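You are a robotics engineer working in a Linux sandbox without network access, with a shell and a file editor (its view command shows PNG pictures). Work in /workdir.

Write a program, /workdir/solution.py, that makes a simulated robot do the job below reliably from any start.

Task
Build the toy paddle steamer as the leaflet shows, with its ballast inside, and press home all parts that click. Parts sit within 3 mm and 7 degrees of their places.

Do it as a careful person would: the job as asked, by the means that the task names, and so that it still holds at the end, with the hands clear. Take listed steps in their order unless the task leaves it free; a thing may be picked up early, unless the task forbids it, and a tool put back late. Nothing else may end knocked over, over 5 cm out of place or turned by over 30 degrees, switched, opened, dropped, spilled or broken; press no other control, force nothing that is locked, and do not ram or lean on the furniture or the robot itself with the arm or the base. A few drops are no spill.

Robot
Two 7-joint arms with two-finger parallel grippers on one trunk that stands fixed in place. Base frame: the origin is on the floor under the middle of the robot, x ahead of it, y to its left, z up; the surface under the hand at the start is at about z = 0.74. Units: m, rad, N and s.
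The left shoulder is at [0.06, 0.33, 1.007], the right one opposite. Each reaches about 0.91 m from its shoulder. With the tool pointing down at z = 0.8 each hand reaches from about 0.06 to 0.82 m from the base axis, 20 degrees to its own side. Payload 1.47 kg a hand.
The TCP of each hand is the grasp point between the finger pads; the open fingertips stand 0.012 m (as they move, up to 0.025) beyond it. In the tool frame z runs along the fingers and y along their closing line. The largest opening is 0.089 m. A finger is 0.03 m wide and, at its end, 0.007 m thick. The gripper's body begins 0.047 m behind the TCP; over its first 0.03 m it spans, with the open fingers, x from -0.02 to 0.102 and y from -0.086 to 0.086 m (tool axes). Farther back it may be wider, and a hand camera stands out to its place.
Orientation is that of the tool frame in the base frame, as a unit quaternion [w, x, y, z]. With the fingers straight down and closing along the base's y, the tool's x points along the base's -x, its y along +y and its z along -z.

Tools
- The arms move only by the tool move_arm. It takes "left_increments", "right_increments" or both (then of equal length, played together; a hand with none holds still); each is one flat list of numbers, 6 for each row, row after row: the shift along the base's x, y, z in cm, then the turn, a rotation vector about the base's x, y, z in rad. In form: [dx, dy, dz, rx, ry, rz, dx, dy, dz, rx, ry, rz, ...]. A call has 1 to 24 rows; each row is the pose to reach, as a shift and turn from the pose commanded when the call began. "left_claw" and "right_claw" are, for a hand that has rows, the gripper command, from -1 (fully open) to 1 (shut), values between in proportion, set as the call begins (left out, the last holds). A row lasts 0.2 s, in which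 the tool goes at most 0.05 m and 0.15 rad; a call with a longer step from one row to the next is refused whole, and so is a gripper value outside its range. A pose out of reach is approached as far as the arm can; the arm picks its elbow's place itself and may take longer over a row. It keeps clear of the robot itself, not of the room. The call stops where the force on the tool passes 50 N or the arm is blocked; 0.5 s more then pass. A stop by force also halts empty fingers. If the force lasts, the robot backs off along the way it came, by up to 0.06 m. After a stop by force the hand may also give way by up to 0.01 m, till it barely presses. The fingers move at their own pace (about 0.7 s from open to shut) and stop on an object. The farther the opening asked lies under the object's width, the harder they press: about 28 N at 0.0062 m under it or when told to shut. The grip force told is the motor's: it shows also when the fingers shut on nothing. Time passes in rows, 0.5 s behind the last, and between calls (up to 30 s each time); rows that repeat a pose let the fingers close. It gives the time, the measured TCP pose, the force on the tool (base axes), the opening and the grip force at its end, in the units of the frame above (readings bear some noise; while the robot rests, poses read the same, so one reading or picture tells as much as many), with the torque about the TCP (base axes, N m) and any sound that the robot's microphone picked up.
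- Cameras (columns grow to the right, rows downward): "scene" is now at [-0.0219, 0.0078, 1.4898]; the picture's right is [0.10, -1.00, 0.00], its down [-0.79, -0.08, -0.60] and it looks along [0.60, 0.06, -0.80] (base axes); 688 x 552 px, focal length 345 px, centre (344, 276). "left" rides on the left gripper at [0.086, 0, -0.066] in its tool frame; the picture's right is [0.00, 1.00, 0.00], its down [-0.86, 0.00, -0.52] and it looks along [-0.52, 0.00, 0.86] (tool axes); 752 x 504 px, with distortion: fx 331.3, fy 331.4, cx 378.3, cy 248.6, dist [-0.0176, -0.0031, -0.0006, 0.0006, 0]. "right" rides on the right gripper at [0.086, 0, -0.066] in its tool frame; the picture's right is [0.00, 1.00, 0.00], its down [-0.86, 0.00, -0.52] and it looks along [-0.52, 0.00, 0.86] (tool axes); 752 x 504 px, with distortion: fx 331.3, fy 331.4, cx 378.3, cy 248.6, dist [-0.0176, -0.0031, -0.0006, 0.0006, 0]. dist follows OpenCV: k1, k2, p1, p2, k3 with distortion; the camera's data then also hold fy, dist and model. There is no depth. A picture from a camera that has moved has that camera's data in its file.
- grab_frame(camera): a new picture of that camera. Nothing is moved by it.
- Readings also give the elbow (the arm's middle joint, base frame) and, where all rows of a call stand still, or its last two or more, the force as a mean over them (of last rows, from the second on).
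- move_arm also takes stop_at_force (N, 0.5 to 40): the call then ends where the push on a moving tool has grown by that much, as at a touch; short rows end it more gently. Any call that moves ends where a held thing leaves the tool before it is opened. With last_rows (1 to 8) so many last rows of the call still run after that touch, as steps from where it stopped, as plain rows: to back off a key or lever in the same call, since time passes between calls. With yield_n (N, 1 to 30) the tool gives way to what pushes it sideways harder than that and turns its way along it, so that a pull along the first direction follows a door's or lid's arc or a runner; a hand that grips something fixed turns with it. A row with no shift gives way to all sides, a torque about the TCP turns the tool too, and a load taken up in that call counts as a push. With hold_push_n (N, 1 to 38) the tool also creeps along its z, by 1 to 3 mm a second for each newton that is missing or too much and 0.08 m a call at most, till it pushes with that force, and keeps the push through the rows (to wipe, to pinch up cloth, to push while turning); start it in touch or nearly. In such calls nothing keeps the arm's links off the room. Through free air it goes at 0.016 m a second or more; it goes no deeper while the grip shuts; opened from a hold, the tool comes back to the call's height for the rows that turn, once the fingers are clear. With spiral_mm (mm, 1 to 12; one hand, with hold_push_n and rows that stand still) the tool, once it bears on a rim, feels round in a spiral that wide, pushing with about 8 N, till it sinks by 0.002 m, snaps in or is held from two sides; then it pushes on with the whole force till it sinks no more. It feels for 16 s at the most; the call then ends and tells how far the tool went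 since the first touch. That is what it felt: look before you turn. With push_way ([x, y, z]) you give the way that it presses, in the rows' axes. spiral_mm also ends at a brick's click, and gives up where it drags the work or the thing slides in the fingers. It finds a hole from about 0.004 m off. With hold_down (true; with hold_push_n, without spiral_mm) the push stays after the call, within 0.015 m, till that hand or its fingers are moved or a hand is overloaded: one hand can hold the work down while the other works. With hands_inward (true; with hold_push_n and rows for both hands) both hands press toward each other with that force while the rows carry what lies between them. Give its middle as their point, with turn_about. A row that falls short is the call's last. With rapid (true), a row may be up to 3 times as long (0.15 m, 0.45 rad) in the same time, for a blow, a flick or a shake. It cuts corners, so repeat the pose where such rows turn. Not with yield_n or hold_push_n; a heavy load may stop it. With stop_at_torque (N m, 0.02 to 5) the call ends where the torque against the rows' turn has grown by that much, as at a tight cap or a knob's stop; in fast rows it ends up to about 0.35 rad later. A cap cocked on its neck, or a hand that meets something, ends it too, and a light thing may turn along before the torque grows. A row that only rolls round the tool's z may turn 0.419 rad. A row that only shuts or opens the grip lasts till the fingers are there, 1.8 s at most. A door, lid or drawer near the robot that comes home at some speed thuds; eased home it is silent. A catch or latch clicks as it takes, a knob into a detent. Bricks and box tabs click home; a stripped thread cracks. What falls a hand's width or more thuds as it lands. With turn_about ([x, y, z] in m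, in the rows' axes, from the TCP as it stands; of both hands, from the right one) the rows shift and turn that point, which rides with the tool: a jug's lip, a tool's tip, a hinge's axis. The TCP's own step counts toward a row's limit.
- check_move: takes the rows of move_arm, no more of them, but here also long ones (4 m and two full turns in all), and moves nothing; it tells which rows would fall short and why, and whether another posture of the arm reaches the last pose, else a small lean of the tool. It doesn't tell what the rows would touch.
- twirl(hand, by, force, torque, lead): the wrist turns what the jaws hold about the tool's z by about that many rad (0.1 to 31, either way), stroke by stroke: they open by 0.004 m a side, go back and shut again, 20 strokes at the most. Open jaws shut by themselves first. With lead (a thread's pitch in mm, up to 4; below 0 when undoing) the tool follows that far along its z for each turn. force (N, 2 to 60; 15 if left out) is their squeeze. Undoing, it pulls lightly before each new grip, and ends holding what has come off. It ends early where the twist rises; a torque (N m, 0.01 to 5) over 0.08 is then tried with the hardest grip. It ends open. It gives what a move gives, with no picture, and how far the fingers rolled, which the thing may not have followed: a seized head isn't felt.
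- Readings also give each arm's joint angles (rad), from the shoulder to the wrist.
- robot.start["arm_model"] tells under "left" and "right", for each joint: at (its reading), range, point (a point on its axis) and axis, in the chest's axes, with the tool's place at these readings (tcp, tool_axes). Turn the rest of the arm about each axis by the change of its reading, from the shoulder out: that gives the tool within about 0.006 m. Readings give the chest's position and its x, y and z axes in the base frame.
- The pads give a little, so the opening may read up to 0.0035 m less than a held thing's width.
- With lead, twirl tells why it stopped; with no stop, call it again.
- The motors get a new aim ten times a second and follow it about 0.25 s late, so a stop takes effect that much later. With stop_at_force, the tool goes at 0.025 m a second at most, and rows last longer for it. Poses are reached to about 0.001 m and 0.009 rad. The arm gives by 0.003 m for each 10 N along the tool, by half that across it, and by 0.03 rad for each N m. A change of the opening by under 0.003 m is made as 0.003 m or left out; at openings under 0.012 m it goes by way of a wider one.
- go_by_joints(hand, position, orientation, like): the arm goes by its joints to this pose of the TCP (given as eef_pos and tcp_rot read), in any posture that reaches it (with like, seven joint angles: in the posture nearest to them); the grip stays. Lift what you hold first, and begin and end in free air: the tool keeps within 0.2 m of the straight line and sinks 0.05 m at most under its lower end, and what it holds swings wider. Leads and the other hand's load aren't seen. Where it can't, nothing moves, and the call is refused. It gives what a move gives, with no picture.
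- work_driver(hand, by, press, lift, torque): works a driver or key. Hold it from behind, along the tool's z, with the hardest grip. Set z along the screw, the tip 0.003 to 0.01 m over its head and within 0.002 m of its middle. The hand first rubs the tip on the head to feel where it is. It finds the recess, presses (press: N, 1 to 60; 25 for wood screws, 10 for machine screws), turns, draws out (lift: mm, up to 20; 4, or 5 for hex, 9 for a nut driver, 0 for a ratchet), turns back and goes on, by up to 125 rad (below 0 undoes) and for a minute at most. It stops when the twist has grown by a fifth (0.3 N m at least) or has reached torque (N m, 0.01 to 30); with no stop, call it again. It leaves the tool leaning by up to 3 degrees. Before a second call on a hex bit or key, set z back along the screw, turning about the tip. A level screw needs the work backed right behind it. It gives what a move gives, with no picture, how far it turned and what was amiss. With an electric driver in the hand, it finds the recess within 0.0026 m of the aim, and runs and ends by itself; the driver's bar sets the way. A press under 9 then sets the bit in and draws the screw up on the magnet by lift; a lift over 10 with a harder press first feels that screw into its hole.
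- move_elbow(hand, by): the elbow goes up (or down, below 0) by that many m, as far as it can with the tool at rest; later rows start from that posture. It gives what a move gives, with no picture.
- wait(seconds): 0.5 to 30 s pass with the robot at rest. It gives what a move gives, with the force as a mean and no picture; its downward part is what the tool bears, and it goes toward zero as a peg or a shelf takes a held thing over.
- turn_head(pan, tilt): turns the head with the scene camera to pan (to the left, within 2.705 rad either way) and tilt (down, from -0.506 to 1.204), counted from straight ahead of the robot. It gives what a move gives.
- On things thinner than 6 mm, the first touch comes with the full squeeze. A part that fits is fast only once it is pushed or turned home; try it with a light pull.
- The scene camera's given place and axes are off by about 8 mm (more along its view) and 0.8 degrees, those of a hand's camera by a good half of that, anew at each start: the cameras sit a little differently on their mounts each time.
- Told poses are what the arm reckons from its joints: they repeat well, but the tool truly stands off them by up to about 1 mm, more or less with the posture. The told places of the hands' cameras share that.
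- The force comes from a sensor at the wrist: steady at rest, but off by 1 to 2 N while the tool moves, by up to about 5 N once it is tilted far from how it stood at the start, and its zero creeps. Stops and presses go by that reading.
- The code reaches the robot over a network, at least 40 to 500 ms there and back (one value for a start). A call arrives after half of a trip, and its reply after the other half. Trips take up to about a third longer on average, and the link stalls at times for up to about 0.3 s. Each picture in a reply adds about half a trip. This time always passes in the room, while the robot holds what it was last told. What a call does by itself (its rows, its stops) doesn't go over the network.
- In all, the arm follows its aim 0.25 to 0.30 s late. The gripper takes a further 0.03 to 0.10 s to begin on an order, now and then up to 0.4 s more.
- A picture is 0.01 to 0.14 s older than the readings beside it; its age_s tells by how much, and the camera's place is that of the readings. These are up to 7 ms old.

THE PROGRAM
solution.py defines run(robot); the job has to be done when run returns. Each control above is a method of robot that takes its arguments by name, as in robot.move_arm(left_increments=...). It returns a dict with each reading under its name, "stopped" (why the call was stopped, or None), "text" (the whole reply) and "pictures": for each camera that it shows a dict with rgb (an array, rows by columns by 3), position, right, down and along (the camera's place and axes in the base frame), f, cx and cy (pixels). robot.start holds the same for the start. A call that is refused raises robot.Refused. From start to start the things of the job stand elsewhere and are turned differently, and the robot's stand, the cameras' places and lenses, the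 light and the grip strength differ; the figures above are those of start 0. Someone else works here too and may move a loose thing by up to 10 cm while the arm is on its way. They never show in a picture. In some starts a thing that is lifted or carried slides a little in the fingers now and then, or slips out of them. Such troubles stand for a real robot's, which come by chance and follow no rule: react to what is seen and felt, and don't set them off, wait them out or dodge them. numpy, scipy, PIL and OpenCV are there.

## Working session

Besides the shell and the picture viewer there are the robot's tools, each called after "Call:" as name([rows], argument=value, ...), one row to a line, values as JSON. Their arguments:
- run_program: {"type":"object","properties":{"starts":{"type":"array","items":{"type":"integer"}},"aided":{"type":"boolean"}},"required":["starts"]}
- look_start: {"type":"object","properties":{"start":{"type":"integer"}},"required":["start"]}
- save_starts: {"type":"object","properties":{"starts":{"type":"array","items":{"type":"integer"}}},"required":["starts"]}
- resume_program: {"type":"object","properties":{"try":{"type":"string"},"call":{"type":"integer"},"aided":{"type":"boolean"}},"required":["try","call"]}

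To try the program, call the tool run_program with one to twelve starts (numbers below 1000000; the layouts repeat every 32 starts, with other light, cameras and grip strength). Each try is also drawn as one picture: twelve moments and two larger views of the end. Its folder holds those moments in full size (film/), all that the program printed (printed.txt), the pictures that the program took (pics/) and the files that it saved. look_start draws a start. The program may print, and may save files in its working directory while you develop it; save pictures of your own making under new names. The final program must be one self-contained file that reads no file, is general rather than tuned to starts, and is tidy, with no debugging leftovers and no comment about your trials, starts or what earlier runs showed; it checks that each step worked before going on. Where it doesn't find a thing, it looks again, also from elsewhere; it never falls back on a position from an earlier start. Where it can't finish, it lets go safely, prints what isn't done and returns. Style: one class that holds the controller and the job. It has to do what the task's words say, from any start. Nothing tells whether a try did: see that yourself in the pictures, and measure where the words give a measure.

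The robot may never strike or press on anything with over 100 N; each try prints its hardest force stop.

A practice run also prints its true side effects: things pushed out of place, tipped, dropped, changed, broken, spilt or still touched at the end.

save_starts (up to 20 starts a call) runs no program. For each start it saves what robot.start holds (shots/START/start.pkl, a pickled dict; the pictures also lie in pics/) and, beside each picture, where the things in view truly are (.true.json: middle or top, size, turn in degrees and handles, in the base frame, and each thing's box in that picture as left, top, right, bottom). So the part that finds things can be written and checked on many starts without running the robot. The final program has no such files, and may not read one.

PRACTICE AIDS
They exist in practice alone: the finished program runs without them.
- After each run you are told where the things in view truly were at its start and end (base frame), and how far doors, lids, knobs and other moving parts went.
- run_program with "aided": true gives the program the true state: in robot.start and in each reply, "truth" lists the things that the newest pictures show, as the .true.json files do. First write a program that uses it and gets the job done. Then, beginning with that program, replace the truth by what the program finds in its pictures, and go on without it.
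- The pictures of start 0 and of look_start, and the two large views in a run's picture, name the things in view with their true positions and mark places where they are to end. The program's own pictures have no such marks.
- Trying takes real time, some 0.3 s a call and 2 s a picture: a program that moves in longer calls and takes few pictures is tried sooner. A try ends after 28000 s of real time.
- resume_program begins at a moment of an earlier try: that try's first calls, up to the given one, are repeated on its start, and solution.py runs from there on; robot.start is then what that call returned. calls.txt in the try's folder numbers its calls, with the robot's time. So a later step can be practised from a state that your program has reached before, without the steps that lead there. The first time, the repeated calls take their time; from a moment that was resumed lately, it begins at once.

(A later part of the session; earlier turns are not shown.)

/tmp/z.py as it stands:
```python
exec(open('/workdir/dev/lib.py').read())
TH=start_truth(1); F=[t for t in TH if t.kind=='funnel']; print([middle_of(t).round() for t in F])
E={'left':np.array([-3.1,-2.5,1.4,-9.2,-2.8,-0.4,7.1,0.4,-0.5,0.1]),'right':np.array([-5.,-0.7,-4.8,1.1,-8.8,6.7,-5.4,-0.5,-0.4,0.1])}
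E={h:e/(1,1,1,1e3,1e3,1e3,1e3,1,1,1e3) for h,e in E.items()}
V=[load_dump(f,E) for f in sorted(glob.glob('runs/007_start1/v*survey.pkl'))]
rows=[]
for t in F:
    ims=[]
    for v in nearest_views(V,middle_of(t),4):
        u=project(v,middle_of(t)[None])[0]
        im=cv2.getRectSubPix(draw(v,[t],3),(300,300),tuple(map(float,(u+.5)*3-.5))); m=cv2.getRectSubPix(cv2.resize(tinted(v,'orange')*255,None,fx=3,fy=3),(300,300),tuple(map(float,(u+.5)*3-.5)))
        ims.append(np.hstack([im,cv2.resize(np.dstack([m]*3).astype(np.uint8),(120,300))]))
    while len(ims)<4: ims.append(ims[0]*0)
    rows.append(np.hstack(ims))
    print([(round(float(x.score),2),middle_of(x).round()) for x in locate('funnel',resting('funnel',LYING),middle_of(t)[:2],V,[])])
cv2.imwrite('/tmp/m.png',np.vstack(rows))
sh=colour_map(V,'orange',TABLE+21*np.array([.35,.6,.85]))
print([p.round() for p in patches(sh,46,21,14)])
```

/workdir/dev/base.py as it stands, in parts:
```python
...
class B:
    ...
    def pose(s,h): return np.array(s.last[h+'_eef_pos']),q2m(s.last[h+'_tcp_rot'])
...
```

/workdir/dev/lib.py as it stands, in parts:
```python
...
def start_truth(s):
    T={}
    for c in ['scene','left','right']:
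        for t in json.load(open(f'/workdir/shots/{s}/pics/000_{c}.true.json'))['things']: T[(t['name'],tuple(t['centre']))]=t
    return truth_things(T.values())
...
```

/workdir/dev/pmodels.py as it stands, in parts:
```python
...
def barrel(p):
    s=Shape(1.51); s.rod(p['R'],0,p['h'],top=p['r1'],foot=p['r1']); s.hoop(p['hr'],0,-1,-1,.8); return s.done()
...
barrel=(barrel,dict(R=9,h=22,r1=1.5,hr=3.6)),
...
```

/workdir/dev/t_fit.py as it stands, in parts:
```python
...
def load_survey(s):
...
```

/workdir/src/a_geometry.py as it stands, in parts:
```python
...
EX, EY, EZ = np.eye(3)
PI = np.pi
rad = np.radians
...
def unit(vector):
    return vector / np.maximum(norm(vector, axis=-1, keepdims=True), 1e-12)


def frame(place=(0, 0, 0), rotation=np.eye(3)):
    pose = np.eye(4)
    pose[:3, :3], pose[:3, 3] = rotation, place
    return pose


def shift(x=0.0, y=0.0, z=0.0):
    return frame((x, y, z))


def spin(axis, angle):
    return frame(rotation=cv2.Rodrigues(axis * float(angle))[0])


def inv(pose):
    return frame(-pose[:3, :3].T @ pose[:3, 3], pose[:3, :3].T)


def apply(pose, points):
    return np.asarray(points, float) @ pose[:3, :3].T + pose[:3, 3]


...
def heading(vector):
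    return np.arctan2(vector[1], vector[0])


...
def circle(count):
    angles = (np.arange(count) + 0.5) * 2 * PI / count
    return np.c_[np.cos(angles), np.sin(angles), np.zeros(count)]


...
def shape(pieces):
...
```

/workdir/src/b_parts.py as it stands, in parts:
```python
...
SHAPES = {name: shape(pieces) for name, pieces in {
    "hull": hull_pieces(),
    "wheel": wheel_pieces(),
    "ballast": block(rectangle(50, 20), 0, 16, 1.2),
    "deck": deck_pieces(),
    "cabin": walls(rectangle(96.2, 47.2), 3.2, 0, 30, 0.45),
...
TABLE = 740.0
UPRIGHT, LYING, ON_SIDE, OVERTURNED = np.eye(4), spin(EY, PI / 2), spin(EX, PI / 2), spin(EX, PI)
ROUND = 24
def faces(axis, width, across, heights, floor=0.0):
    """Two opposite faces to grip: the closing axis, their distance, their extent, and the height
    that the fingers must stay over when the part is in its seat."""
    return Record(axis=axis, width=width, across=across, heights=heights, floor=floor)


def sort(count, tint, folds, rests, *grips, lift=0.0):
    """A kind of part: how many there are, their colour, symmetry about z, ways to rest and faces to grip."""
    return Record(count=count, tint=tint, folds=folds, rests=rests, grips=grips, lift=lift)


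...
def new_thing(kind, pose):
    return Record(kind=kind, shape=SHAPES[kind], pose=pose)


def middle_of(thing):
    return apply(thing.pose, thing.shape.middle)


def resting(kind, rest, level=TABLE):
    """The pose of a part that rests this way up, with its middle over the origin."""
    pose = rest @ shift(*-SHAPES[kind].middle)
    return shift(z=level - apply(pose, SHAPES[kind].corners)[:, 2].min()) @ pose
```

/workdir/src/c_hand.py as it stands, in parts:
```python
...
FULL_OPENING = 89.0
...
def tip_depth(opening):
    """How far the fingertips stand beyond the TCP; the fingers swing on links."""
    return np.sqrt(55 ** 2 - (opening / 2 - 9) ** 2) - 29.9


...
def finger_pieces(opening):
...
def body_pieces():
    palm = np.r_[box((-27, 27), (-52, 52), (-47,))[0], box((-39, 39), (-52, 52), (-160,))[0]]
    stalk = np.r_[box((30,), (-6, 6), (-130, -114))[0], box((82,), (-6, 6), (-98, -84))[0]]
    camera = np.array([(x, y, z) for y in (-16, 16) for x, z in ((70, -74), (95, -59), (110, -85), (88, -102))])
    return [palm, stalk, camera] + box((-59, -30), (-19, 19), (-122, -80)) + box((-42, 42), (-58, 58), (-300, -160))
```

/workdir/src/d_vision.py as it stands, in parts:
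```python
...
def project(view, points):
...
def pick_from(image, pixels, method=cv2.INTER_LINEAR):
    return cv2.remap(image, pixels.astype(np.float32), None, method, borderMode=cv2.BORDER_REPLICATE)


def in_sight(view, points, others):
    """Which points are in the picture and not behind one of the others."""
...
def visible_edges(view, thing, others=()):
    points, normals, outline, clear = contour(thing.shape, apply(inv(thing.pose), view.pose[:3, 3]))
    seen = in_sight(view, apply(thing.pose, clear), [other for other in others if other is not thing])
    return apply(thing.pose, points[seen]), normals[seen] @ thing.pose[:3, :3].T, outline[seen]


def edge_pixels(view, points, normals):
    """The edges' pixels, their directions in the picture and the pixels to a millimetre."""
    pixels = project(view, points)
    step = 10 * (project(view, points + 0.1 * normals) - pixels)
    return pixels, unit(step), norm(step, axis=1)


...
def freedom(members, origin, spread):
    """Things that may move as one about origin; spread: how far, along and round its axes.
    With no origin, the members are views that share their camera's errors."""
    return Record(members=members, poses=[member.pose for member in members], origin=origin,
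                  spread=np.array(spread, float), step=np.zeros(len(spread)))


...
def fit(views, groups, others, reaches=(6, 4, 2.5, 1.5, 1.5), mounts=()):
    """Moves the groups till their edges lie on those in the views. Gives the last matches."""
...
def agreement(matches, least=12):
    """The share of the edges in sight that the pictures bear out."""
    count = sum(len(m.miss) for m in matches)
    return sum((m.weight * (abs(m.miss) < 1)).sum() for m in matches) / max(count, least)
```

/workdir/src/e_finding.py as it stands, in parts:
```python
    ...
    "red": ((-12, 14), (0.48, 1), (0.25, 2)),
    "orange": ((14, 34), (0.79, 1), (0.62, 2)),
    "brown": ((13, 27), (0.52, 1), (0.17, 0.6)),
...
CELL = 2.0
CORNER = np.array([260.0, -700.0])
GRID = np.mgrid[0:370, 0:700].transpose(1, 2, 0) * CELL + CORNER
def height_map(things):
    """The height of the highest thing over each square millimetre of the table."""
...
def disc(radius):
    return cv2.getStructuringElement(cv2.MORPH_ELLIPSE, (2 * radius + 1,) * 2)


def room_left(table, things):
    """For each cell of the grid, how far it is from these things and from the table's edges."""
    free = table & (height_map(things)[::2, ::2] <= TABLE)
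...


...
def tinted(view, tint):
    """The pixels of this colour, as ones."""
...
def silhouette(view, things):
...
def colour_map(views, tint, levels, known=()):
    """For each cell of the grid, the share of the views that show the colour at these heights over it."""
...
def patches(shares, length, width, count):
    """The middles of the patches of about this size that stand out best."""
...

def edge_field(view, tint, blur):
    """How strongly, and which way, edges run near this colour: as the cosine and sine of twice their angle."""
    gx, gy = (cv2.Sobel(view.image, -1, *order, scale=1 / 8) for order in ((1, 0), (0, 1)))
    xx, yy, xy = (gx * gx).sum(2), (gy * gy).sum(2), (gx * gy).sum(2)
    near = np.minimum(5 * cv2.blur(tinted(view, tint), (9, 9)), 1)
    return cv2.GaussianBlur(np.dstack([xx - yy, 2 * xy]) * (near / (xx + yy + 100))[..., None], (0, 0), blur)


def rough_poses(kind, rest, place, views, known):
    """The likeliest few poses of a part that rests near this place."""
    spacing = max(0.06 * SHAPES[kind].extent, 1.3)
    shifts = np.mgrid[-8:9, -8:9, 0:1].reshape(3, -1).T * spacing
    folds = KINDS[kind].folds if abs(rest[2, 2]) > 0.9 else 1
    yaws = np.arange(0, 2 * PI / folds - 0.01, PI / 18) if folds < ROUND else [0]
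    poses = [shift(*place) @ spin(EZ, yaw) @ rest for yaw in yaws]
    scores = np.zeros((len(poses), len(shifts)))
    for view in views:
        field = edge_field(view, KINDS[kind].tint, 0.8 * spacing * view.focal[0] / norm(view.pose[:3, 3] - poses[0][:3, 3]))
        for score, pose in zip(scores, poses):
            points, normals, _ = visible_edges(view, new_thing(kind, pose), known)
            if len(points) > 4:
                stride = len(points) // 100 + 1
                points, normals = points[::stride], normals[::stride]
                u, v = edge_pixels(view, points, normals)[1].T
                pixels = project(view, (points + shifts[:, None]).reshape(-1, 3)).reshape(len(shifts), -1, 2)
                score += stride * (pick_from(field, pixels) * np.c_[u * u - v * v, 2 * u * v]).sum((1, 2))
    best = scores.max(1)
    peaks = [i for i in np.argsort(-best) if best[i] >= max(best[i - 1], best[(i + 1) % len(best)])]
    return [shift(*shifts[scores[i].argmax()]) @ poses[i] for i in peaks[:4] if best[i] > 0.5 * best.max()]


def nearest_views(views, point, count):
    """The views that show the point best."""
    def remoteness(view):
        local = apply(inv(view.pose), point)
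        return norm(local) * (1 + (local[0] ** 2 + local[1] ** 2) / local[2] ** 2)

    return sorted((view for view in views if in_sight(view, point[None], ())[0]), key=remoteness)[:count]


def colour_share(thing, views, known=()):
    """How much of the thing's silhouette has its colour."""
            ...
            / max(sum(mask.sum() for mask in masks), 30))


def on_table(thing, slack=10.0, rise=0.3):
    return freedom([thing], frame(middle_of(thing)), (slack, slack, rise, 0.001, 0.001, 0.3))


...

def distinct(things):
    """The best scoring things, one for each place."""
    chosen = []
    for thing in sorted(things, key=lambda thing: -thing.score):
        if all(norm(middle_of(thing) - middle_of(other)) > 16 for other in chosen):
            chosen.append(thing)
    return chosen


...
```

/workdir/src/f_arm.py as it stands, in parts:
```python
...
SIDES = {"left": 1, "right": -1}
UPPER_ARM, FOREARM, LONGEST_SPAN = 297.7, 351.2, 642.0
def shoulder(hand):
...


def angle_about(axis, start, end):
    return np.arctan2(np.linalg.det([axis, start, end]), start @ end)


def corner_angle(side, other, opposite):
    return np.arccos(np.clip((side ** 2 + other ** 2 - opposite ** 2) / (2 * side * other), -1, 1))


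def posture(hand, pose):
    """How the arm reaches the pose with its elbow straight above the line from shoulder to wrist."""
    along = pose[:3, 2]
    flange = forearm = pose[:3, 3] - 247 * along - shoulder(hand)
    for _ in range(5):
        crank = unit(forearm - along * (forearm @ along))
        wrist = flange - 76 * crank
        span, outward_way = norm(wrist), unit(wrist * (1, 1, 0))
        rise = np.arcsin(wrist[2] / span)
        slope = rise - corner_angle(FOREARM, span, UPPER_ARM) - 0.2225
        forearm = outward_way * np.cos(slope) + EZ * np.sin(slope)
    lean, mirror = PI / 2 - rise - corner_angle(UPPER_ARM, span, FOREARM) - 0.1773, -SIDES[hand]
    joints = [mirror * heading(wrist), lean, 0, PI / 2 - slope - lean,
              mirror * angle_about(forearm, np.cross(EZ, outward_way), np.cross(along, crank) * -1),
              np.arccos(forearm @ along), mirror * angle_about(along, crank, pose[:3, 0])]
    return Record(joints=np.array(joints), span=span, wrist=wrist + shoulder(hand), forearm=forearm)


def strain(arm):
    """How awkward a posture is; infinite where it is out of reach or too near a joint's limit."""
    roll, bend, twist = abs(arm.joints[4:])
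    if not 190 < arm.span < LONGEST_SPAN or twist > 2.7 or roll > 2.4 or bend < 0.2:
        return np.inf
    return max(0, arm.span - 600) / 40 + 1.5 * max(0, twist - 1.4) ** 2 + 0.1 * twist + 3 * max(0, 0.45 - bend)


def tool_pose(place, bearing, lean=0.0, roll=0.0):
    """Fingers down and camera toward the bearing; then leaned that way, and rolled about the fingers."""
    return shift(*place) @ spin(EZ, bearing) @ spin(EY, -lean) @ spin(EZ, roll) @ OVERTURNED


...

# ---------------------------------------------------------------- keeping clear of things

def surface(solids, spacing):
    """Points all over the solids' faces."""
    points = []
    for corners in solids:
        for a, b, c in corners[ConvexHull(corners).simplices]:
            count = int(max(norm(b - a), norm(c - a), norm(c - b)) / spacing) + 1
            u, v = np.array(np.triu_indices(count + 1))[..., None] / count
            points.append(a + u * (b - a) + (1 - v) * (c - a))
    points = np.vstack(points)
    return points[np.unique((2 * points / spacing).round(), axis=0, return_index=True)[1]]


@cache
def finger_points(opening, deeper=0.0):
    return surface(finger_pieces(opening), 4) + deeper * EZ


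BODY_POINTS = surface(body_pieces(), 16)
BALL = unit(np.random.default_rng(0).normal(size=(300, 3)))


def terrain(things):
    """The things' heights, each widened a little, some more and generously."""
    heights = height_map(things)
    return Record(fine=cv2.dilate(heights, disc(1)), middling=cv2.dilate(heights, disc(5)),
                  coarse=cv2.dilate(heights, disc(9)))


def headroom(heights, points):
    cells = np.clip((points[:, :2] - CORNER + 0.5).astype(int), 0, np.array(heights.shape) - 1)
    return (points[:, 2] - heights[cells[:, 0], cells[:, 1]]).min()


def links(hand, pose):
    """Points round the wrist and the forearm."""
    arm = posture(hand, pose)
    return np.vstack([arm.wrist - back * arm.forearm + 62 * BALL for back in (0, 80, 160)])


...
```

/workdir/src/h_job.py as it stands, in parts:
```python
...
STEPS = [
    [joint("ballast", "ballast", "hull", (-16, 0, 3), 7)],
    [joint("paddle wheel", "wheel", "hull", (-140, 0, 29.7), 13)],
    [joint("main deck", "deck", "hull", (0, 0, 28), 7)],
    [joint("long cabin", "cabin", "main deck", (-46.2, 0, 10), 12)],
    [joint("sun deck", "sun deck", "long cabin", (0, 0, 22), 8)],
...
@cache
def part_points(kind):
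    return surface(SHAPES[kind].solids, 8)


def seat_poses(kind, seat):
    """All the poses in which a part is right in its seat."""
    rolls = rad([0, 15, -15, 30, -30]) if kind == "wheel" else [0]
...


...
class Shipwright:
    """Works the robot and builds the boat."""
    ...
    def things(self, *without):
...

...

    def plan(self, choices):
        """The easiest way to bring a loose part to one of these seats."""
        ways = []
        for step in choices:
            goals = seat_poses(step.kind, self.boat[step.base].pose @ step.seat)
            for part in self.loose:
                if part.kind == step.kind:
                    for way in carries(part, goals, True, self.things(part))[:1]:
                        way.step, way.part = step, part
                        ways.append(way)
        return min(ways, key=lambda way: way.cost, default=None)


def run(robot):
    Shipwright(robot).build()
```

View /tmp/m.png

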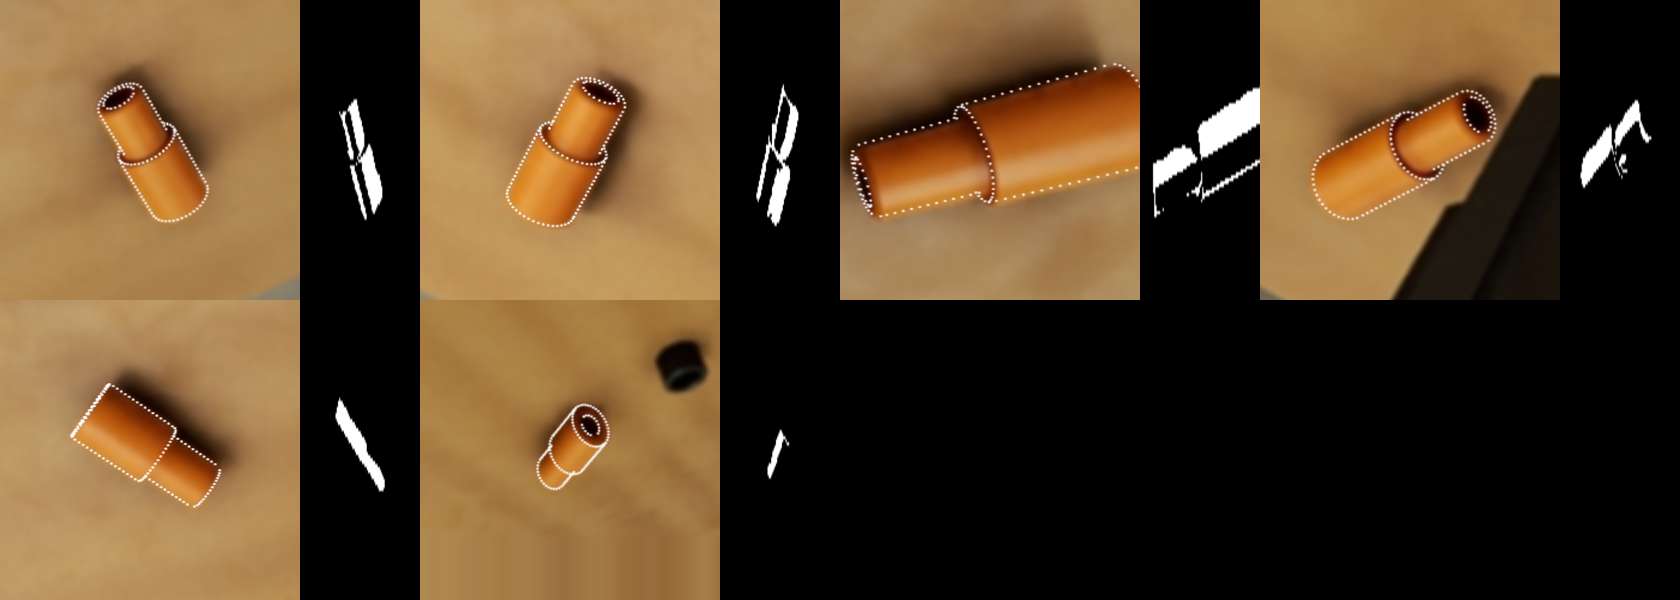

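```bash
cd /workdir && cat >> /tmp/z.py <<'E'
t=F[1]; VV=nearest_views(V,np.r_[middle_of(t)[:2],750],3); print('true',np.degrees(heading(t.pose[:3,2])))
for P in rough_poses('funnel',resting('funnel',LYING),middle_of(t)[:2],VV[:2],[]):
    th=new_thing('funnel',P); print(middle_of(th).round(1),np.degrees(heading(P[:3,2])).round())
    ms=fit(VV,[on_table(th,rise=2)],[],(4,4,4,4,3,2,1.5)); print('   ',middle_of(th).round(1),np.degrees(heading(th.pose[:3,2])).round(),agreement(ms),colour_share(th,VV))
ms=fit(VV,[on_table(t,rise=2)],[],(4,4,4,4,3,2,1.5)); print(agreement(ms),colour_share(t,VV))
for v in VV+V[:2]:
  for t in F:
    m=cv2.erode(silhouette(v,[t]),disc(1))>0
    if m.sum()>50: print(np.percentile(v.colours[m],[10,50,90],axis=0).T.round(2).tolist(), np.percentile(v.colours[(cv2.dilate(m*np.uint8(1),disc(25))>cv2.dilate(m*np.uint8(1),disc(3)))],[1,50,99],axis=0).T.round(2).tolist())
E
python /tmp/z.py | sed 's/\([0-9]\.[0-9][0-9]\)[0-9]*/\1/g'
```

```text
[array([405.,  65., 750.]), array([ 443., -339.,  750.])]
[(0.89, array([405.,  65., 751.]))]
[(0.35, array([ 447., -344.,  747.])), (0.07, array([ 431., -326.,  748.]))]
[array([402.,  65.]), array([ 443., -338.]), array([973., 243.]), array([402.,  65.]), array([ 443., -338.])]
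true -143.0
[ 449.  -346.5  750.2] -140.0
    [ 446.8 -344.3  746.9] -139.0 0.42 0.25
[ 430.9 -326.9  750.2] 50.0
    [ 431.1 -326.3  748.3] 43.0 0.18 0.03
[ 443.  -351.1  750.2] -20.0
    [ 444.  -352.3  751.1] -21.0 0.21 0.14
0.77 0.28
[[13.91, 20.39, 27.57], [0.69, 0.93, 0.99], [0.27, 0.57, 0.92]] [[25.11, 33.99, 35.66], [0.46, 0.5, 0.86], [0.2, 0.85, 0.88]]
[[19.3, 25.98, 31.22], [0.7, 0.89, 0.97], [0.48, 0.8, 0.95]] [[23.58, 32.56, 35.06], [0.48, 0.53, 0.84], [0.19, 0.78, 0.83]]
[[15.64, 28.57, 31.24], [0.71, 0.8, 0.96], [0.4, 0.88, 0.95]] [[26.26, 30.76, 33.84], [0.49, 0.56, 0.78], [0.05, 0.73, 0.81]]
[[14.65, 25.02, 30.87], [0.74, 0.89, 0.97], [0.29, 0.72, 0.92]] [[28.38, 31.88, 33.73], [0.57, 0.61, 0.66], [0.56, 0.73, 0.77]]
[[17.94, 27.48, 31.48], [0.61, 0.81, 0.98], [0.39, 0.83, 0.92]] [[26.95, 31.55, 33.05], [0.6, 0.63, 0.77], [0.33, 0.73, 0.76]]
```

```bash
cd /workdir && python - <<'E'
p='src/e_finding.py'; s=open(p).read()
s=s.replace('''    "orange": ((14, 34), (0.79, 1), (0.62, 2)),''','''    "orange": ((12, 33), (0.75, 1), (0.45, 2)),''')
old=s[s.index("def edge_field"):s.index("def nearest_views")]
new='''def edge_field(view, tint, blur):
    """How crisply, and which way, edges run near this colour: as the cosine and sine of twice their angle."""
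    gx, gy = (cv2.Sobel(view.image, -1, *order, scale=1 / 8) for order in ((1, 0), (0, 1)))
    xx, yy, xy = (gx * gx).sum(2), (gy * gy).sum(2), (gx * gy).sum(2)
    ridge = np.maximum(np.sqrt(xx + yy) - cv2.GaussianBlur(np.sqrt(xx + yy), (0, 0), 2), 0)
    strength = np.minimum(5 * cv2.blur(tinted(view, tint), (9, 9)), 1) * ridge / (ridge + 2)
    return cv2.GaussianBlur(np.dstack([xx - yy, 2 * xy]) * (strength / (xx + yy + 1))[..., None], (0, 0), blur)


def rough_poses(kind, rest, place, views, known):
    """The likeliest few poses of a part that rests near this place."""
    def shifted_pixels(view, points):
        return project(view, (points + shifts[:, None]).reshape(-1, 3)).reshape(len(shifts), -1, 2)

    tint, spacing = KINDS[kind].tint, max(0.06 * SHAPES[kind].extent, 1.3)
    shifts = np.mgrid[-8:9, -8:9, 0:1].reshape(3, -1).T * spacing
    yaws = np.arange(0, 2 * PI / folds(kind, rest) - 0.01, PI / 18) if folds(kind, rest) < ROUND else [0]
    poses = [shift(*place) @ spin(EZ, yaw) @ rest for yaw in yaws]
    skin = part_points(kind)[::len(part_points(kind)) // 60 + 1]
    edges, colours = np.zeros((2, len(poses), len(shifts)))
    for view in views:
        field = edge_field(view, tint, 0.8 * spacing * view.focal[0] / norm(view.pose[:3, 3] - poses[0][:3, 3]))
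        mask = tinted(view, tint)
        for i, pose in enumerate(poses):
            points, normals, _ = visible_edges(view, new_thing(kind, pose), known)
            if len(points) > 4:
                stride = len(points) // 100 + 1
                u, v = edge_pixels(view, points[::stride], normals[::stride])[1].T
                found = pick_from(field, shifted_pixels(view, points[::stride]))
                edges[i] += stride * (found * np.c_[u * u - v * v, 2 * u * v]).sum((1, 2))
                colours[i] += pick_from(mask, shifted_pixels(view, apply(pose, skin))).mean(1)
    scores = edges * (0.2 + colours)
    best = scores.max(1)
    peaks = [i for i in np.argsort(-best) if best[i] >= max(best[i - 1], best[(i + 1) % len(best)])]
    return [shift(*shifts[scores[i].argmax()]) @ poses[i] for i in peaks[:4] if best[i] > 0.5 * best.max()]


'''
s=s.replace(old,new)
old=s[s.index("def on_table"):s.index("def distinct")]
new='''def on_table(thing, slack=10.0, rise=0.03):
    """Sets the thing down on the table, and frees it to slide and turn there."""
    thing.pose = settled(thing.kind, thing.pose)
    return freedom([thing], frame(middle_of(thing)), (slack, slack, rise, 0.001, 0.001, 0.3))


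def hole_evidence(barrel, views):
    """How much more the pictures show the dark hole at the barrel's foot than at its top."""
    darkness = []
    for z, up in ((0, -1), (22, 1)):
        centre, total, weights = apply(barrel.pose, z * EZ), 0.0, 0.05
        for view in views:
            way = view.pose[:3, 3] - centre
            facing = up * barrel.pose[:3, 2] @ unit(way)
            if facing > 0.3 and in_sight(view, centre[None], ())[0]:
                inner, outer = (pick_from(view.image, project(view, apply(barrel.pose, circle(12) * size + z * EZ))[None])
                                for size in (1.5, 6))
                weight = (300 * facing / norm(way)) ** 2
                total, weights = total + weight * (0.72 - inner.mean() / outer.mean()), weights + weight
        darkness.append(total / weights)
    return darkness[0] - darkness[1]


def locate(kind, rest, place, views, known):
    """The ways that a part fits near this place, each with a score of how well it does."""
    found = []
    views = nearest_views(views, np.r_[place, TABLE + 10], 3)
    for pose in rough_poses(kind, rest, place, views[:2], known) if views else []:
        thing = new_thing(kind, pose)
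        wide = max(0.1 * thing.shape.extent, 4)
        matches = fit(views, [on_table(thing, rise=0.3 * wide)], known, (wide, wide, (wide + 4) / 2, 4, 3, 2, 1.5))
        thing.score = agreement(matches, 0.25 * len(thing.shape.core))
        thing.score *= min(1, 0.3 + 2 * colour_share(thing, views, known))
        thing.pose = settled(kind, thing.pose)
        found.append(thing)
    return distinct(found)


def sightings(kind, rest, views, table, known, count):
    """The places on the table that have the colour of this kind of part."""
    span = np.ptp(apply(rest, SHAPES[kind].corners), axis=0)
    shares = colour_map(views, KINDS[kind].tint, TABLE + span[2] * np.array([0.35, 0.6, 0.85]), known)
    return patches(shares * (room_left(table, known) > 8), *span[:2], count)


def find(kind, views, table, known, count):
    """Up to count parts of this kind on the table, other than the known ones."""
    found = []
    for rest in range(len(KINDS[kind].rests)):
        for place in sightings(kind, resting(kind, rest), views, table, known, 10):
            found = distinct(found + locate(kind, resting(kind, rest), place, views, known))
            if sum(thing.score > 0.72 for thing in found) >= count:
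                return found[:count]
    return [thing for thing in found[:count] if thing.score > 0.5]


'''
s=s.replace(old,new)
open(p,'w').write(s)

p='src/b_parts.py'; s=open(p).read()
old=s[s.index("def sort(count"):]
new='''def kind_of_part(count, tint, folds, rests, *pairs):
    """How many there are, their colour, their symmetry about z, their ways to rest and their faces to grip."""
    return Record(count=count, tint=tint, folds=folds, rests=rests, pairs=pairs)


# In the order of the search: where two kinds share a colour, the larger comes first.
KINDS = {
    "hull": kind_of_part(1, "red", 1, [UPRIGHT], faces(EY, 80, (-20, 12), (14, 34))),
    "deck": kind_of_part(1, "cream", 1, [UPRIGHT], faces(EY, 40, (-34, -2), (11, 21), 10)),
    "sun deck": kind_of_part(1, "blue", 1, [UPRIGHT], faces(EY, 54, (-16, 16), (9, 11))),
    "wheel": kind_of_part(1, "yellow", 2, [UPRIGHT], faces(EY, 54, (-12, 12), (14, 21), 10.3),
                          faces(EX, 27.6, (-16, 16), (20, 21), 4)),
    "cabin": kind_of_part(1, "pale", 2, [UPRIGHT], faces(EY, 47.2, (-16, 16), (12, 29))),
    "wheelhouse": kind_of_part(1, "green", 2, [UPRIGHT, ON_SIDE, LYING], faces(EY, 36, (-14, 14), (10, 25)),
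                               faces(EX, 30, (-16, 16), (10, 25))),
    "roof": kind_of_part(1, "red", 2, [UPRIGHT], faces(EY, 42, (-15, 15), (10, 12)),
                         faces(EX, 36, (-16, 16), (10, 12))),
    "ring": kind_of_part(1, "teal", ROUND, [UPRIGHT], faces(EY, 33.2, (0, 0), (3, 5))),
    "lamp": kind_of_part(1, "yellow", ROUND, [UPRIGHT, LYING], faces(EY, 16, (0, 0), (2, 11), -5)),
    "funnel": kind_of_part(2, "orange", ROUND, [LYING, UPRIGHT, OVERTURNED], faces(EY, 21.1, (0, 0), (2, 25))),
    "mast": kind_of_part(1, "pale", ROUND, [UPRIGHT, LYING], faces(EY, 12.4, (0, 0), (40, 63), 16)),
    "ballast": kind_of_part(1, "pale", 2, [UPRIGHT, ON_SIDE], faces(EY, 20, (-16, 16), (8, 15), 7),
                            faces(EX, 50, (-9, 9), (8, 15), 7)),
    "band": kind_of_part(2, "black", ROUND, [UPRIGHT, LYING], faces(EY, 23.6, (0, 0), (2, 13), -5)),
    "barrel": kind_of_part(2, "brown", ROUND, [LYING, UPRIGHT, OVERTURNED], faces(EY, 18, (0, 0), (2, 20))),
}
HOLDER_FLOOR = 4.0


def new_thing(kind, pose):
    return Record(kind=kind, shape=SHAPES[kind], pose=pose)


def middle_of(thing):
    return apply(thing.pose, thing.shape.middle)


def surface(solids, spacing):
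    """Points all over the solids' faces."""
    points = []
    for corners in solids:
        for a, b, c in corners[ConvexHull(corners).simplices]:
            count = int(max(norm(b - a), norm(c - a), norm(c - b)) / spacing) + 1
            u, v = np.array(np.triu_indices(count + 1))[..., None] / count
            points.append(a + u * (b - a) + (1 - v) * (c - a))
    points = np.vstack(points)
    return points[np.unique((1.5 * points / spacing).round(), axis=0, return_index=True)[1]]


@cache
def part_points(kind):
    return surface(SHAPES[kind].solids, 8)


def folds(kind, pose):
    """In how many turns about the vertical the part looks the same."""
    return KINDS[kind].folds if abs(pose[2, 2]) > 0.9 else 1


def likenesses(kind, pose):
    count = folds(kind, pose)
    return np.array([pose @ spin(EZ, 2 * PI * k / count) for k in range(count)])


def in_holder(kind, pose):
    return kind == "mast" and pose[2, 2] > 0.9


def settled(kind, pose):
    """The pose at the height where the part rests."""
    level = TABLE + HOLDER_FLOOR * in_holder(kind, pose)
    return shift(z=level - apply(pose, SHAPES[kind].corners)[:, 2].min()) @ pose


def resting(kind, rest):
    """The pose of a part in one of its ways to rest, with its middle over the origin."""
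    return settled(kind, KINDS[kind].rests[rest] @ shift(*-SHAPES[kind].middle))


def rest_of(part):
    return int(np.argmax([rest[2, :3] @ part.pose[2, :3] for rest in KINDS[part.kind].rests]))
'''
s=s.replace(old,new)
open(p,'w').write(s)

p='src/f_arm.py'; s=open(p).read()
old=s[s.index("def angle_about"):s.index("def tool_pose")]
new='''def angle_about(axis, start, end):
    return np.arctan2((axis * np.cross(start, end)).sum(-1), (start * end).sum(-1))


def corner_angle(side, other, opposite):
    return np.arccos(np.clip((side ** 2 + other ** 2 - opposite ** 2) / (2 * side * other), -1, 1))


def posture(hand, pose):
    """How the arm reaches the pose, or each of many, with its elbow straight above the line from shoulder to wrist."""
    along = pose[..., :3, 2]
    flange = forearm = pose[..., :3, 3] - 247 * along - shoulder(hand)
    for _ in range(5):
        crank = unit(forearm - along * (forearm * along).sum(-1, keepdims=True))
        wrist = flange - 76 * crank
        span, outward_way = norm(wrist, axis=-1), unit(wrist * (1, 1, 0))
        rise = np.arcsin(wrist[..., 2] / span)
        slope = rise - corner_angle(FOREARM, span, UPPER_ARM) - 0.2225
        forearm = outward_way * np.cos(slope)[..., None] + EZ * np.sin(slope)[..., None]
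    lean, mirror = PI / 2 - rise - corner_angle(UPPER_ARM, span, FOREARM) - 0.1773, -SIDES[hand]
    joints = [mirror * heading(wrist), lean, 0 * lean, PI / 2 - slope - lean,
              mirror * angle_about(forearm, np.cross(EZ, outward_way), np.cross(crank, along)),
              np.arccos((forearm * along).sum(-1)), mirror * angle_about(along, crank, pose[..., :3, 0])]
    return Record(joints=np.array(joints), span=span, wrist=wrist + shoulder(hand), forearm=forearm)


def strain(arm):
    """How awkward a posture is; infinite where it is out of reach or too near a joint's limit."""
    roll, bend, twist = abs(arm.joints[4:])
    cost = np.maximum(0, arm.span - 600) / 40 + 3 * np.maximum(0, 0.45 - bend)
    cost += 0.1 * twist + 1.5 * np.maximum(0, twist - 1.4) ** 2
    return np.where((arm.span > 190) & (arm.span < LONGEST_SPAN) & (twist < 2.5) & (roll < 2.4) & (bend > 0.2), cost, np.inf)


'''
s=s.replace(old,new)
s=s[:s.index("# ---------------------------------------------------------------- keeping clear")]+'''# ---------------------------------------------------------------- keeping clear of things

@cache
def finger_points(opening, deeper=0.0):
    return surface(finger_pieces(opening), 4) + deeper * EZ


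BODY_POINTS = surface(body_pieces(), 18)
BALL = 62 * unit(np.random.default_rng(0).normal(size=(100, 3)))
LEEWAY = 40


def terrain(things, table=None):
    """The things' heights, each widened a little, some more and generously. Beside the table may be a wall."""
    heights = height_map(things)
    if table is not None:
        sides = GRID[table][:, 1]
        y = np.arange(heights.shape[1]) + CORNER[1]
        heights[:, (y < sides.min() - LEEWAY) | (y > sides.max() + LEEWAY)] = 2 * TABLE
    return Record(fine=cv2.dilate(heights, disc(1)), middling=cv2.dilate(heights, disc(5)),
                  coarse=cv2.dilate(heights, disc(9)))


def under(heights, points, cell=1):
    cells = np.clip(((points[..., :2] - CORNER) / cell + 0.5).astype(int), 0, np.array(heights.shape) - 1)
    return heights[cells[..., 0], cells[..., 1]]


def headroom(heights, points):
    return (points[..., 2] - under(heights, points)).min(-1)


def placed(poses, points):
    """The points as each of the poses places them."""
    return points @ poses[:, :3, :3].transpose(0, 2, 1) + poses[:, None, :3, 3]


def links(hand, poses):
    """Points round the wrist and the forearm, for each of the poses."""
    arm = posture(hand, poses)
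    return np.concatenate([(arm.wrist - back * arm.forearm)[:, None] + BALL for back in (0, 80, 160)], 1)


def crowding(poses, width, gap, ground):
    """The cost of coming straight down to each pose with the fingers a gap wider than width on each side."""
    opening = round(width + 2 * gap)
    fingers = placed(poses, finger_points(opening, round(tip_depth(width) - tip_depth(opening), 1)))
    room = headroom(ground.coarse, placed(poses, BODY_POINTS))
    cost = 0.6 * (headroom(ground.middling, fingers) < 0.4) + np.maximum(0, 20 - room) / 20
    return np.where((headroom(ground.fine, fingers) > 0.4) & (room > 4), cost, np.inf)


def awkwardness(hand, poses, width, gap, ground):
    """The cost of taking or leaving a part at each of these poses of the tool."""
    cost = strain(posture(hand, poses)) + 0.6 * (1 + poses[:, 2, 2])
    cost[posture(hand, shift(z=60) @ poses).span > LONGEST_SPAN + 3] = np.inf
    within = np.flatnonzero(cost < np.inf)
    for some in np.array_split(within, len(within) // 100 + 1):
        cost[some] += crowding(poses[some], width, gap, ground)
        cost[some[headroom(ground.coarse, links(hand, poses[some])) < 4]] = np.inf
    return cost
'''
open(p,'w').write(s)

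open('src/g_plans.py','w').write('''

# ---------------------------------------------------------------- grips and plans

TIP_CLEARANCE, TAKING_GAP, LEAVING_GAP = 1.2, 7.0, 2.5
SEATED = -1
STOP_COST = 1.5


def best_tips(pair, face, across, along, limits):
    """Where the fingertips cover the face best while they keep over the limits, and how well."""
    aside, depth = np.mgrid[-20:20.1:1, -6:16.1:0.25].reshape(2, -1, 1)
    tips = face.mean(0) + aside * across + depth * along
    inside = np.minimum(15.5 - abs(face @ across - (tips @ across)[:, None]), (tips @ along)[:, None] - face @ along)
    hold = np.clip(inside / 4 - 0.2, 0, 1).mean(1) + 0.02 * np.minimum(inside, 8).mean(1) - 0.003 * abs(aside[:, 0])
    for up, level in limits:
        hold[tips @ up - 15.5 * abs(across @ up) < level + TIP_CLEARANCE] = 0
    return tips[hold.argmax()], hold.max()


@cache
def alone(kind, rest):
    """A part by itself, resting or as if seated, and its terrain."""
    pose = shift(600, 0, TABLE + 200) if rest == SEATED else shift(600) @ resting(kind, rest)
    return pose, terrain([new_thing(kind, pose)])


@cache
def grips(kind, start, end):
    """The ways to hold a part from one rest to another or to its seat, each with the tool's pose in the part's frame."""
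    ways, ups = [], [KINDS[kind].rests[rest][2, :3] for rest in (start, end) if rest != SEATED]
    for pair in KINDS[kind].pairs:
        if any(abs(up @ pair.axis) > 0.2 for up in ups):
            continue
        face = np.array([abs(np.cross(pair.axis, EZ)) * a + EZ * z for a in np.arange(pair.across[0], pair.across[1] + 0.1, 4)
                         for z in np.arange(pair.heights[0], pair.heights[1] + 0.1)])
        limits = [(up, (SHAPES[kind].corners @ up).min()) for up in ups] + [(EZ, pair.floor)] * (end == SEATED)
        gap = min(TAKING_GAP, (FULL_OPENING - pair.width) / 2)
        for angle in rad(np.arange(-180, 180, 10)):
            tool = spin(pair.axis, angle) @ frame(rotation=np.c_[np.cross(pair.axis, -EZ), pair.axis, -EZ])
            if any(tool[:3, 2] @ up > -0.1 for up, _ in limits):
                continue
            tips, hold = best_tips(pair, face, tool[:3, 0], tool[:3, 2], limits)
            for turn in (0, PI) if hold > 0.25 else ():
                grip = shift(*(tips - tool[:3, 2] * tip_depth(pair.width))) @ tool @ spin(EZ, turn)
                if all(crowding((pose @ grip)[None], pair.width, room, ground)[0] < np.inf
                       for (pose, ground), room in ((alone(kind, start), gap), (alone(kind, end), LEAVING_GAP))):
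                    ways.append(Record(tool=grip, width=pair.width, gap=gap, cost=4 * (1.15 - hold)))
    return ways


def station(rest, poses, cost=0.0):
    """Poses that a part may be brought to, with what it costs to go on from each."""
    return Record(rest=rest, poses=np.array(poses), cost=np.zeros(len(poses)) + cost)


def carries(kind, source, targets, ground):
    """Each way to take a part on to one of the targets, with its whole cost from each of the source's poses."""
    for target in targets:
        poses, onward = target.poses[target.cost < np.inf], target.cost[target.cost < np.inf]
        for grip in grips(kind, source.rest, target.rest) if len(poses) else ():
            for hand in SIDES:
                taking = grip.cost + awkwardness(hand, source.poses @ grip.tool, grip.width, grip.gap, ground)
                if taking.min() < np.inf:
                    leaving = onward + awkwardness(hand, poses @ grip.tool, grip.width, LEAVING_GAP, ground)
                    yield Record(hand=hand, grip=grip, goal=poses[leaving.argmin()], seated=target.rest == SEATED,
                                 costs=taking + leaving.min())


def easiest_carry(part, targets, ground):
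    source = station(rest_of(part), likenesses(part.kind, part.pose))
    way = min(carries(part.kind, source, targets, ground), key=lambda way: way.costs.min(), default=None)
    if way is None or way.costs.min() == np.inf:
        return None
    way.part, way.cost = part, way.costs.min()
    way.likeness = inv(part.pose) @ source.poses[way.costs.argmin()]
    return way


def free_places(kind, rest, room, spacing=45, most=14):
    """Poses in which the part can be set down clear of everything: ROUND turns at each of several spots."""
    spots = np.mgrid[380:740:spacing, -440:441:spacing, 0:1].reshape(3, -1).T
    turns = np.array([spin(EZ, 2 * PI * k / ROUND) @ resting(kind, rest) for k in range(ROUND)])
    poses = np.array([shift(*spot) @ turns for spot in spots])
    clearance = np.array([under(room, placed(turned, SHAPES[kind].corners if kind == "wheel" else part_points(kind)), CELL).min(1)
                          for turned in poses])
    merit, chosen = np.minimum(clearance.max(1), 45) - norm(spots - (520, 0, 0), axis=1) / 20, []
    for i in np.argsort(-merit):
        if clearance[i].max() > 10 and all(norm(spots[i] - spots[j]) > 1.2 * spacing for j in chosen):
            chosen.append(i)
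    cost = np.where(clearance > 10, STOP_COST + np.maximum(0, 40 - clearance) / 40, np.inf)
    return station(rest, poses[chosen[:most]].reshape(-1, 4, 4), cost[chosen[:most]].ravel())


def plan_carry(part, seats, ground, room):
    """The first carry of the easiest way to a seat, which may lead by stops on the table for a new grip."""
    kind, targets = part.kind, [station(SEATED, seats)]
    way = easiest_carry(part, targets, ground)
    if way and way.cost < min(grip.cost for grip in grips(kind, rest_of(part), SEATED)) + 2 * STOP_COST:
        return way
    places = [free_places(kind, rest, room) for rest, turned in enumerate(KINDS[kind].rests)
              if turned is not OVERTURNED and not in_holder(kind, turned)]
    for _ in range(3):
        stops = []
        for place in (place for place in places if len(place.poses)):
            onward = np.min([np.full(len(place.poses), np.inf)] + [way.costs for way in carries(kind, place, targets, ground)], 0)
            alike = onward.reshape(-1, folds(kind, place.poses[0]), ROUND // folds(kind, place.poses[0]))
            stops.append(station(place.rest, place.poses, place.cost + (alike.min(1, keepdims=True) + np.zeros_like(alike)).ravel()))
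        targets = targets[:1] + stops
        way = easiest_carry(part, targets, ground)
        if way:
            return way
    return None
''')
p='src/a_geometry.py'; s=open(p).read()
s=s.replace("np.arctan2(vector[1], vector[0])","np.arctan2(vector[..., 1], vector[..., 0])")
open(p,'w').write(s)
p='src/g_plans.py'; s=open(p).read()
s=s.replace('def best_tips(pair, face,','def best_tips(face,').replace('best_tips(pair, face,','best_tips(face,').replace('SHAPES[kind].corners if kind == "wheel" else part_points(kind)','part_points(kind)')
open(p,'w').write(s)
E
cat > dev/t_plan.py <<'E'
exec(open('/workdir/dev/lib.py').read())
def desc(w):
    A=w.part.pose@w.likeness@w.grip.tool; B=w.goal@w.grip.tool
    return f"{w.hand[0]}{w.cost:.1f} t{np.degrees(np.arccos(-A[2,2])):.0f}/{np.degrees(np.arccos(-B[2,2])):.0f} q{posture(w.hand,A).joints[6]:.1f}/{posture(w.hand,B).joints[6]:.1f}"
LEAF={1:(813,38,1.5),2:(848,31,3),3:(801,-48,1.5),5:(822,0,0),7:(896,147,3),8:(826,24,0),9:(826,-26,0),12:(920,-28,9),14:(858,62,10.5),15:(785,-81,-10.5),0:(795,77,0)}
def layout(s):
    TH=load_survey(s)[1] if os.path.exists(f'/workdir/runs/006_start{s}') else start_truth(s)
    S=Shipwright.__new__(Shipwright); S.held=None
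    x,y,a=LEAF.get(s,(880,30,0)); S.fixtures=[new_thing('leaflet',shift(x,y,TABLE)@spin(EZ,rad(a)))]
    S.boat={'hull':[t for t in TH if t.kind=='hull'][0]}; S.loose=[t for t in TH if t.kind!='hull']
    for t in S.loose: t.pose=settled(t.kind,t.pose)
    S.fixtures+=[new_thing('holder',shift(*t.pose[:2,3],TABLE)) for t in TH if t.kind=='mast']
    S.table=(GRID[...,0]>330)&(GRID[...,1]>-600)&(GRID[...,1]<660)
    return S
N=__name__;__name__='x'; exec(open('/workdir/dev/t_fit.py').read())
if N=='__main__':
  for s in map(int,sys.argv[1].split(',')):
    S=layout(s); out=[]; t0=time.time()
    for ch in STEPS:
        ch=list(ch)
        while ch:
            P=[t for t in S.loose if t.kind==ch[0].kind]; txt=''
            for leg in range(5):
                w=S.plan(ch)
                if not w: break
                txt+=' '+desc(w)
                if w.seated: break
                w.part.pose=w.goal
            if w: st,p=w.step,w.part
            else: st=ch[0]; p=P[0] if P else None; txt+=' NONE '+(str(middle_of(p)[:2].round()) if p else '?')
            if 'NONE [' in txt or leg or st.kind in('funnel','barrel') or w and w.cost>3.5: out.append(st.kind+txt)
            S.loose=[t for t in S.loose if t is not p]; ch=[c for c in ch if c is not st]
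            S.boat[st.name]=new_thing(st.kind,S.boat[st.base].pose@st.seat)
    H=S.boat['hull'].pose
    print(s,round(time.time()-t0),'s hull',H[:2,3].round(),round(np.degrees(heading(H[:3,0]))),'; '.join(out),flush=True)
E
python - <<'E'
p='/workdir/src/h_job.py'; s=open(p).read()
old=s[s.index("    def plan(self"):s.index("def run(")]
new='''    def plan(self, choices):
        """The easiest way to bring a loose part nearer to one of these seats."""
        ways = []
        for step in choices:
            seats = seat_poses(step.kind, self.boat[step.base].pose @ step.seat)
            for part in self.loose:
                if part.kind == step.kind:
                    others = self.things(part)
                    way = plan_carry(part, seats, terrain(others, self.table), room_left(self.table, others))
                    if way:
                        way.step = step
                        ways.append(way)
        return min(ways, key=lambda way: way.cost, default=None)


'''
s=s.replace(old,new)
s=s.replace('''@cache
def part_points(kind):
    return surface(SHAPES[kind].solids, 8)


''','')
open(p,'w').write(s)
E
python - <<'E'
exec(open('/workdir/dev/lib.py').read())
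print(len(finger_points(30)),len(BODY_POINTS))
for k,K in KINDS.items():
    for a in range(min(2,len(K.rests))):
      for b in [SEATED]+([1] if k in('barrel','funnel') and a==0 else []):
        G=grips(k,a,b); print(k,a,b,' '.join(f"{np.degrees(np.arccos(-g.tool[2,2])):.0f}{'^' if g.tool[2,0]>0.01 else ''}:{g.cost:.1f}" for g in sorted(G,key=lambda g:(g.width,g.tool[2,2]))[::2 if K.rests[a] is UPRIGHT else 1]))
E
```

```text
3018 881
hull 0 -1 0:1.4 10:1.3 10^:1.3 20:1.2 20^:1.2 30^:1.1 40^:1.1
deck 0 -1 0:2.4 10:3.2 10^:3.2
sun deck 0 -1 0:1.4 10:1.5 10^:1.5 20:2.7 20^:2.7 30:3.3 30^:3.3 60^:3.4
wheel 0 -1 0:1.4 10:1.3 10^:1.3 20:1.2 20^:1.2 30:1.3 30^:1.3 40:1.7 40^:1.7 50:1.7 50^:1.7 60^:1.3 70^:0.6 0:1.0 10:2.2 10^:2.2 20:3.4 20^:3.4 70^:3.5 80^:2.4
cabin 0 -1 0:1.4 10:1.3 10^:1.3 20:1.2 20^:1.2 30:1.2 30^:1.2 40:1.2 40^:1.2 50^:1.1 60^:0.9
wheelhouse 0 -1 0:1.4 10:1.3 10^:1.3 20:1.4 20^:1.4 30:1.6 30^:1.6 40:1.6 40^:1.6 50^:1.6 60^:1.3 0:1.0 10:0.9 10^:0.9 20:1.0 20^:1.0 30:1.2 30^:1.2 40:1.3 40^:1.3 50^:1.3 60^:1.0
wheelhouse 1 -1 30:1.7 40:1.9 50:1.8 50^:1.8 60:1.8 60^:1.8 70:1.5 70^:1.5 80:1.0 80^:1.0
roof 0 -1 0:1.4 10:1.4 10^:1.4 20:2.2 20^:2.2 30:3.0 30^:3.0 40:3.3 40^:3.3 50^:3.3 60^:3.1 0:1.0 10:1.0 10^:1.0 20:1.9 20^:1.9 30:2.7 30^:2.7 40:3.1 40^:3.1 50^:3.1 60^:2.8
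ring 0 -1 0:2.4 10:3.3 10^:3.3 20:3.4 20^:3.4
lamp 0 -1 0:1.2 10:1.8 10^:1.8 20:1.9 20^:1.9 30:2.1 30^:2.1 40:2.1 40^:2.1 50^:2.1 60^:2.1
lamp 1 -1 80:2.5 80^:2.5
funnel 0 -1 30:3.0 40:3.5 50:3.6 50^:3.6 60:3.5 60^:3.5 70:2.7 70^:2.7 80:0.8 80^:0.8
funnel 0 1 30:3.0 40:3.5 50^:3.6 60^:3.5
funnel 1 -1 0:0.5 10:0.8 10^:0.8 20:0.9 20^:0.9 30:0.9 30^:0.9 40:0.9 40^:0.9 50^:0.9 60^:0.9
mast 0 -1 0:-0.0 10:-0.0 10^:-0.0 20:-0.0 20^:-0.0 30:-0.0 30^:-0.0 40:-0.0 40^:-0.0 50:-0.0 50^:-0.0 60:-0.0 60^:-0.0 70^:0.0 80^:0.1
mast 1 -1 80:2.9 80^:2.9
ballast 0 -1 0:2.8 0:2.1 10:3.4 10^:3.4
ballast 1 -1 
band 0 -1 0:1.0 10:1.5 10^:1.5 20:1.7 20^:1.7 30:1.8 30^:1.8 40:1.8 40^:1.8 50^:1.7 60^:1.8
band 1 -1 30:3.3 70:2.0 70^:2.0 80:0.2 80^:0.2
barrel 0 -1 80:1.9 80^:1.9
barrel 0 1 
barrel 1 -1 0:0.6 10:1.0 10^:1.0 20:1.1 20^:1.1 30:1.1 30^:1.1 40:1.1 40^:1.1 50^:1.1 60^:1.1
```

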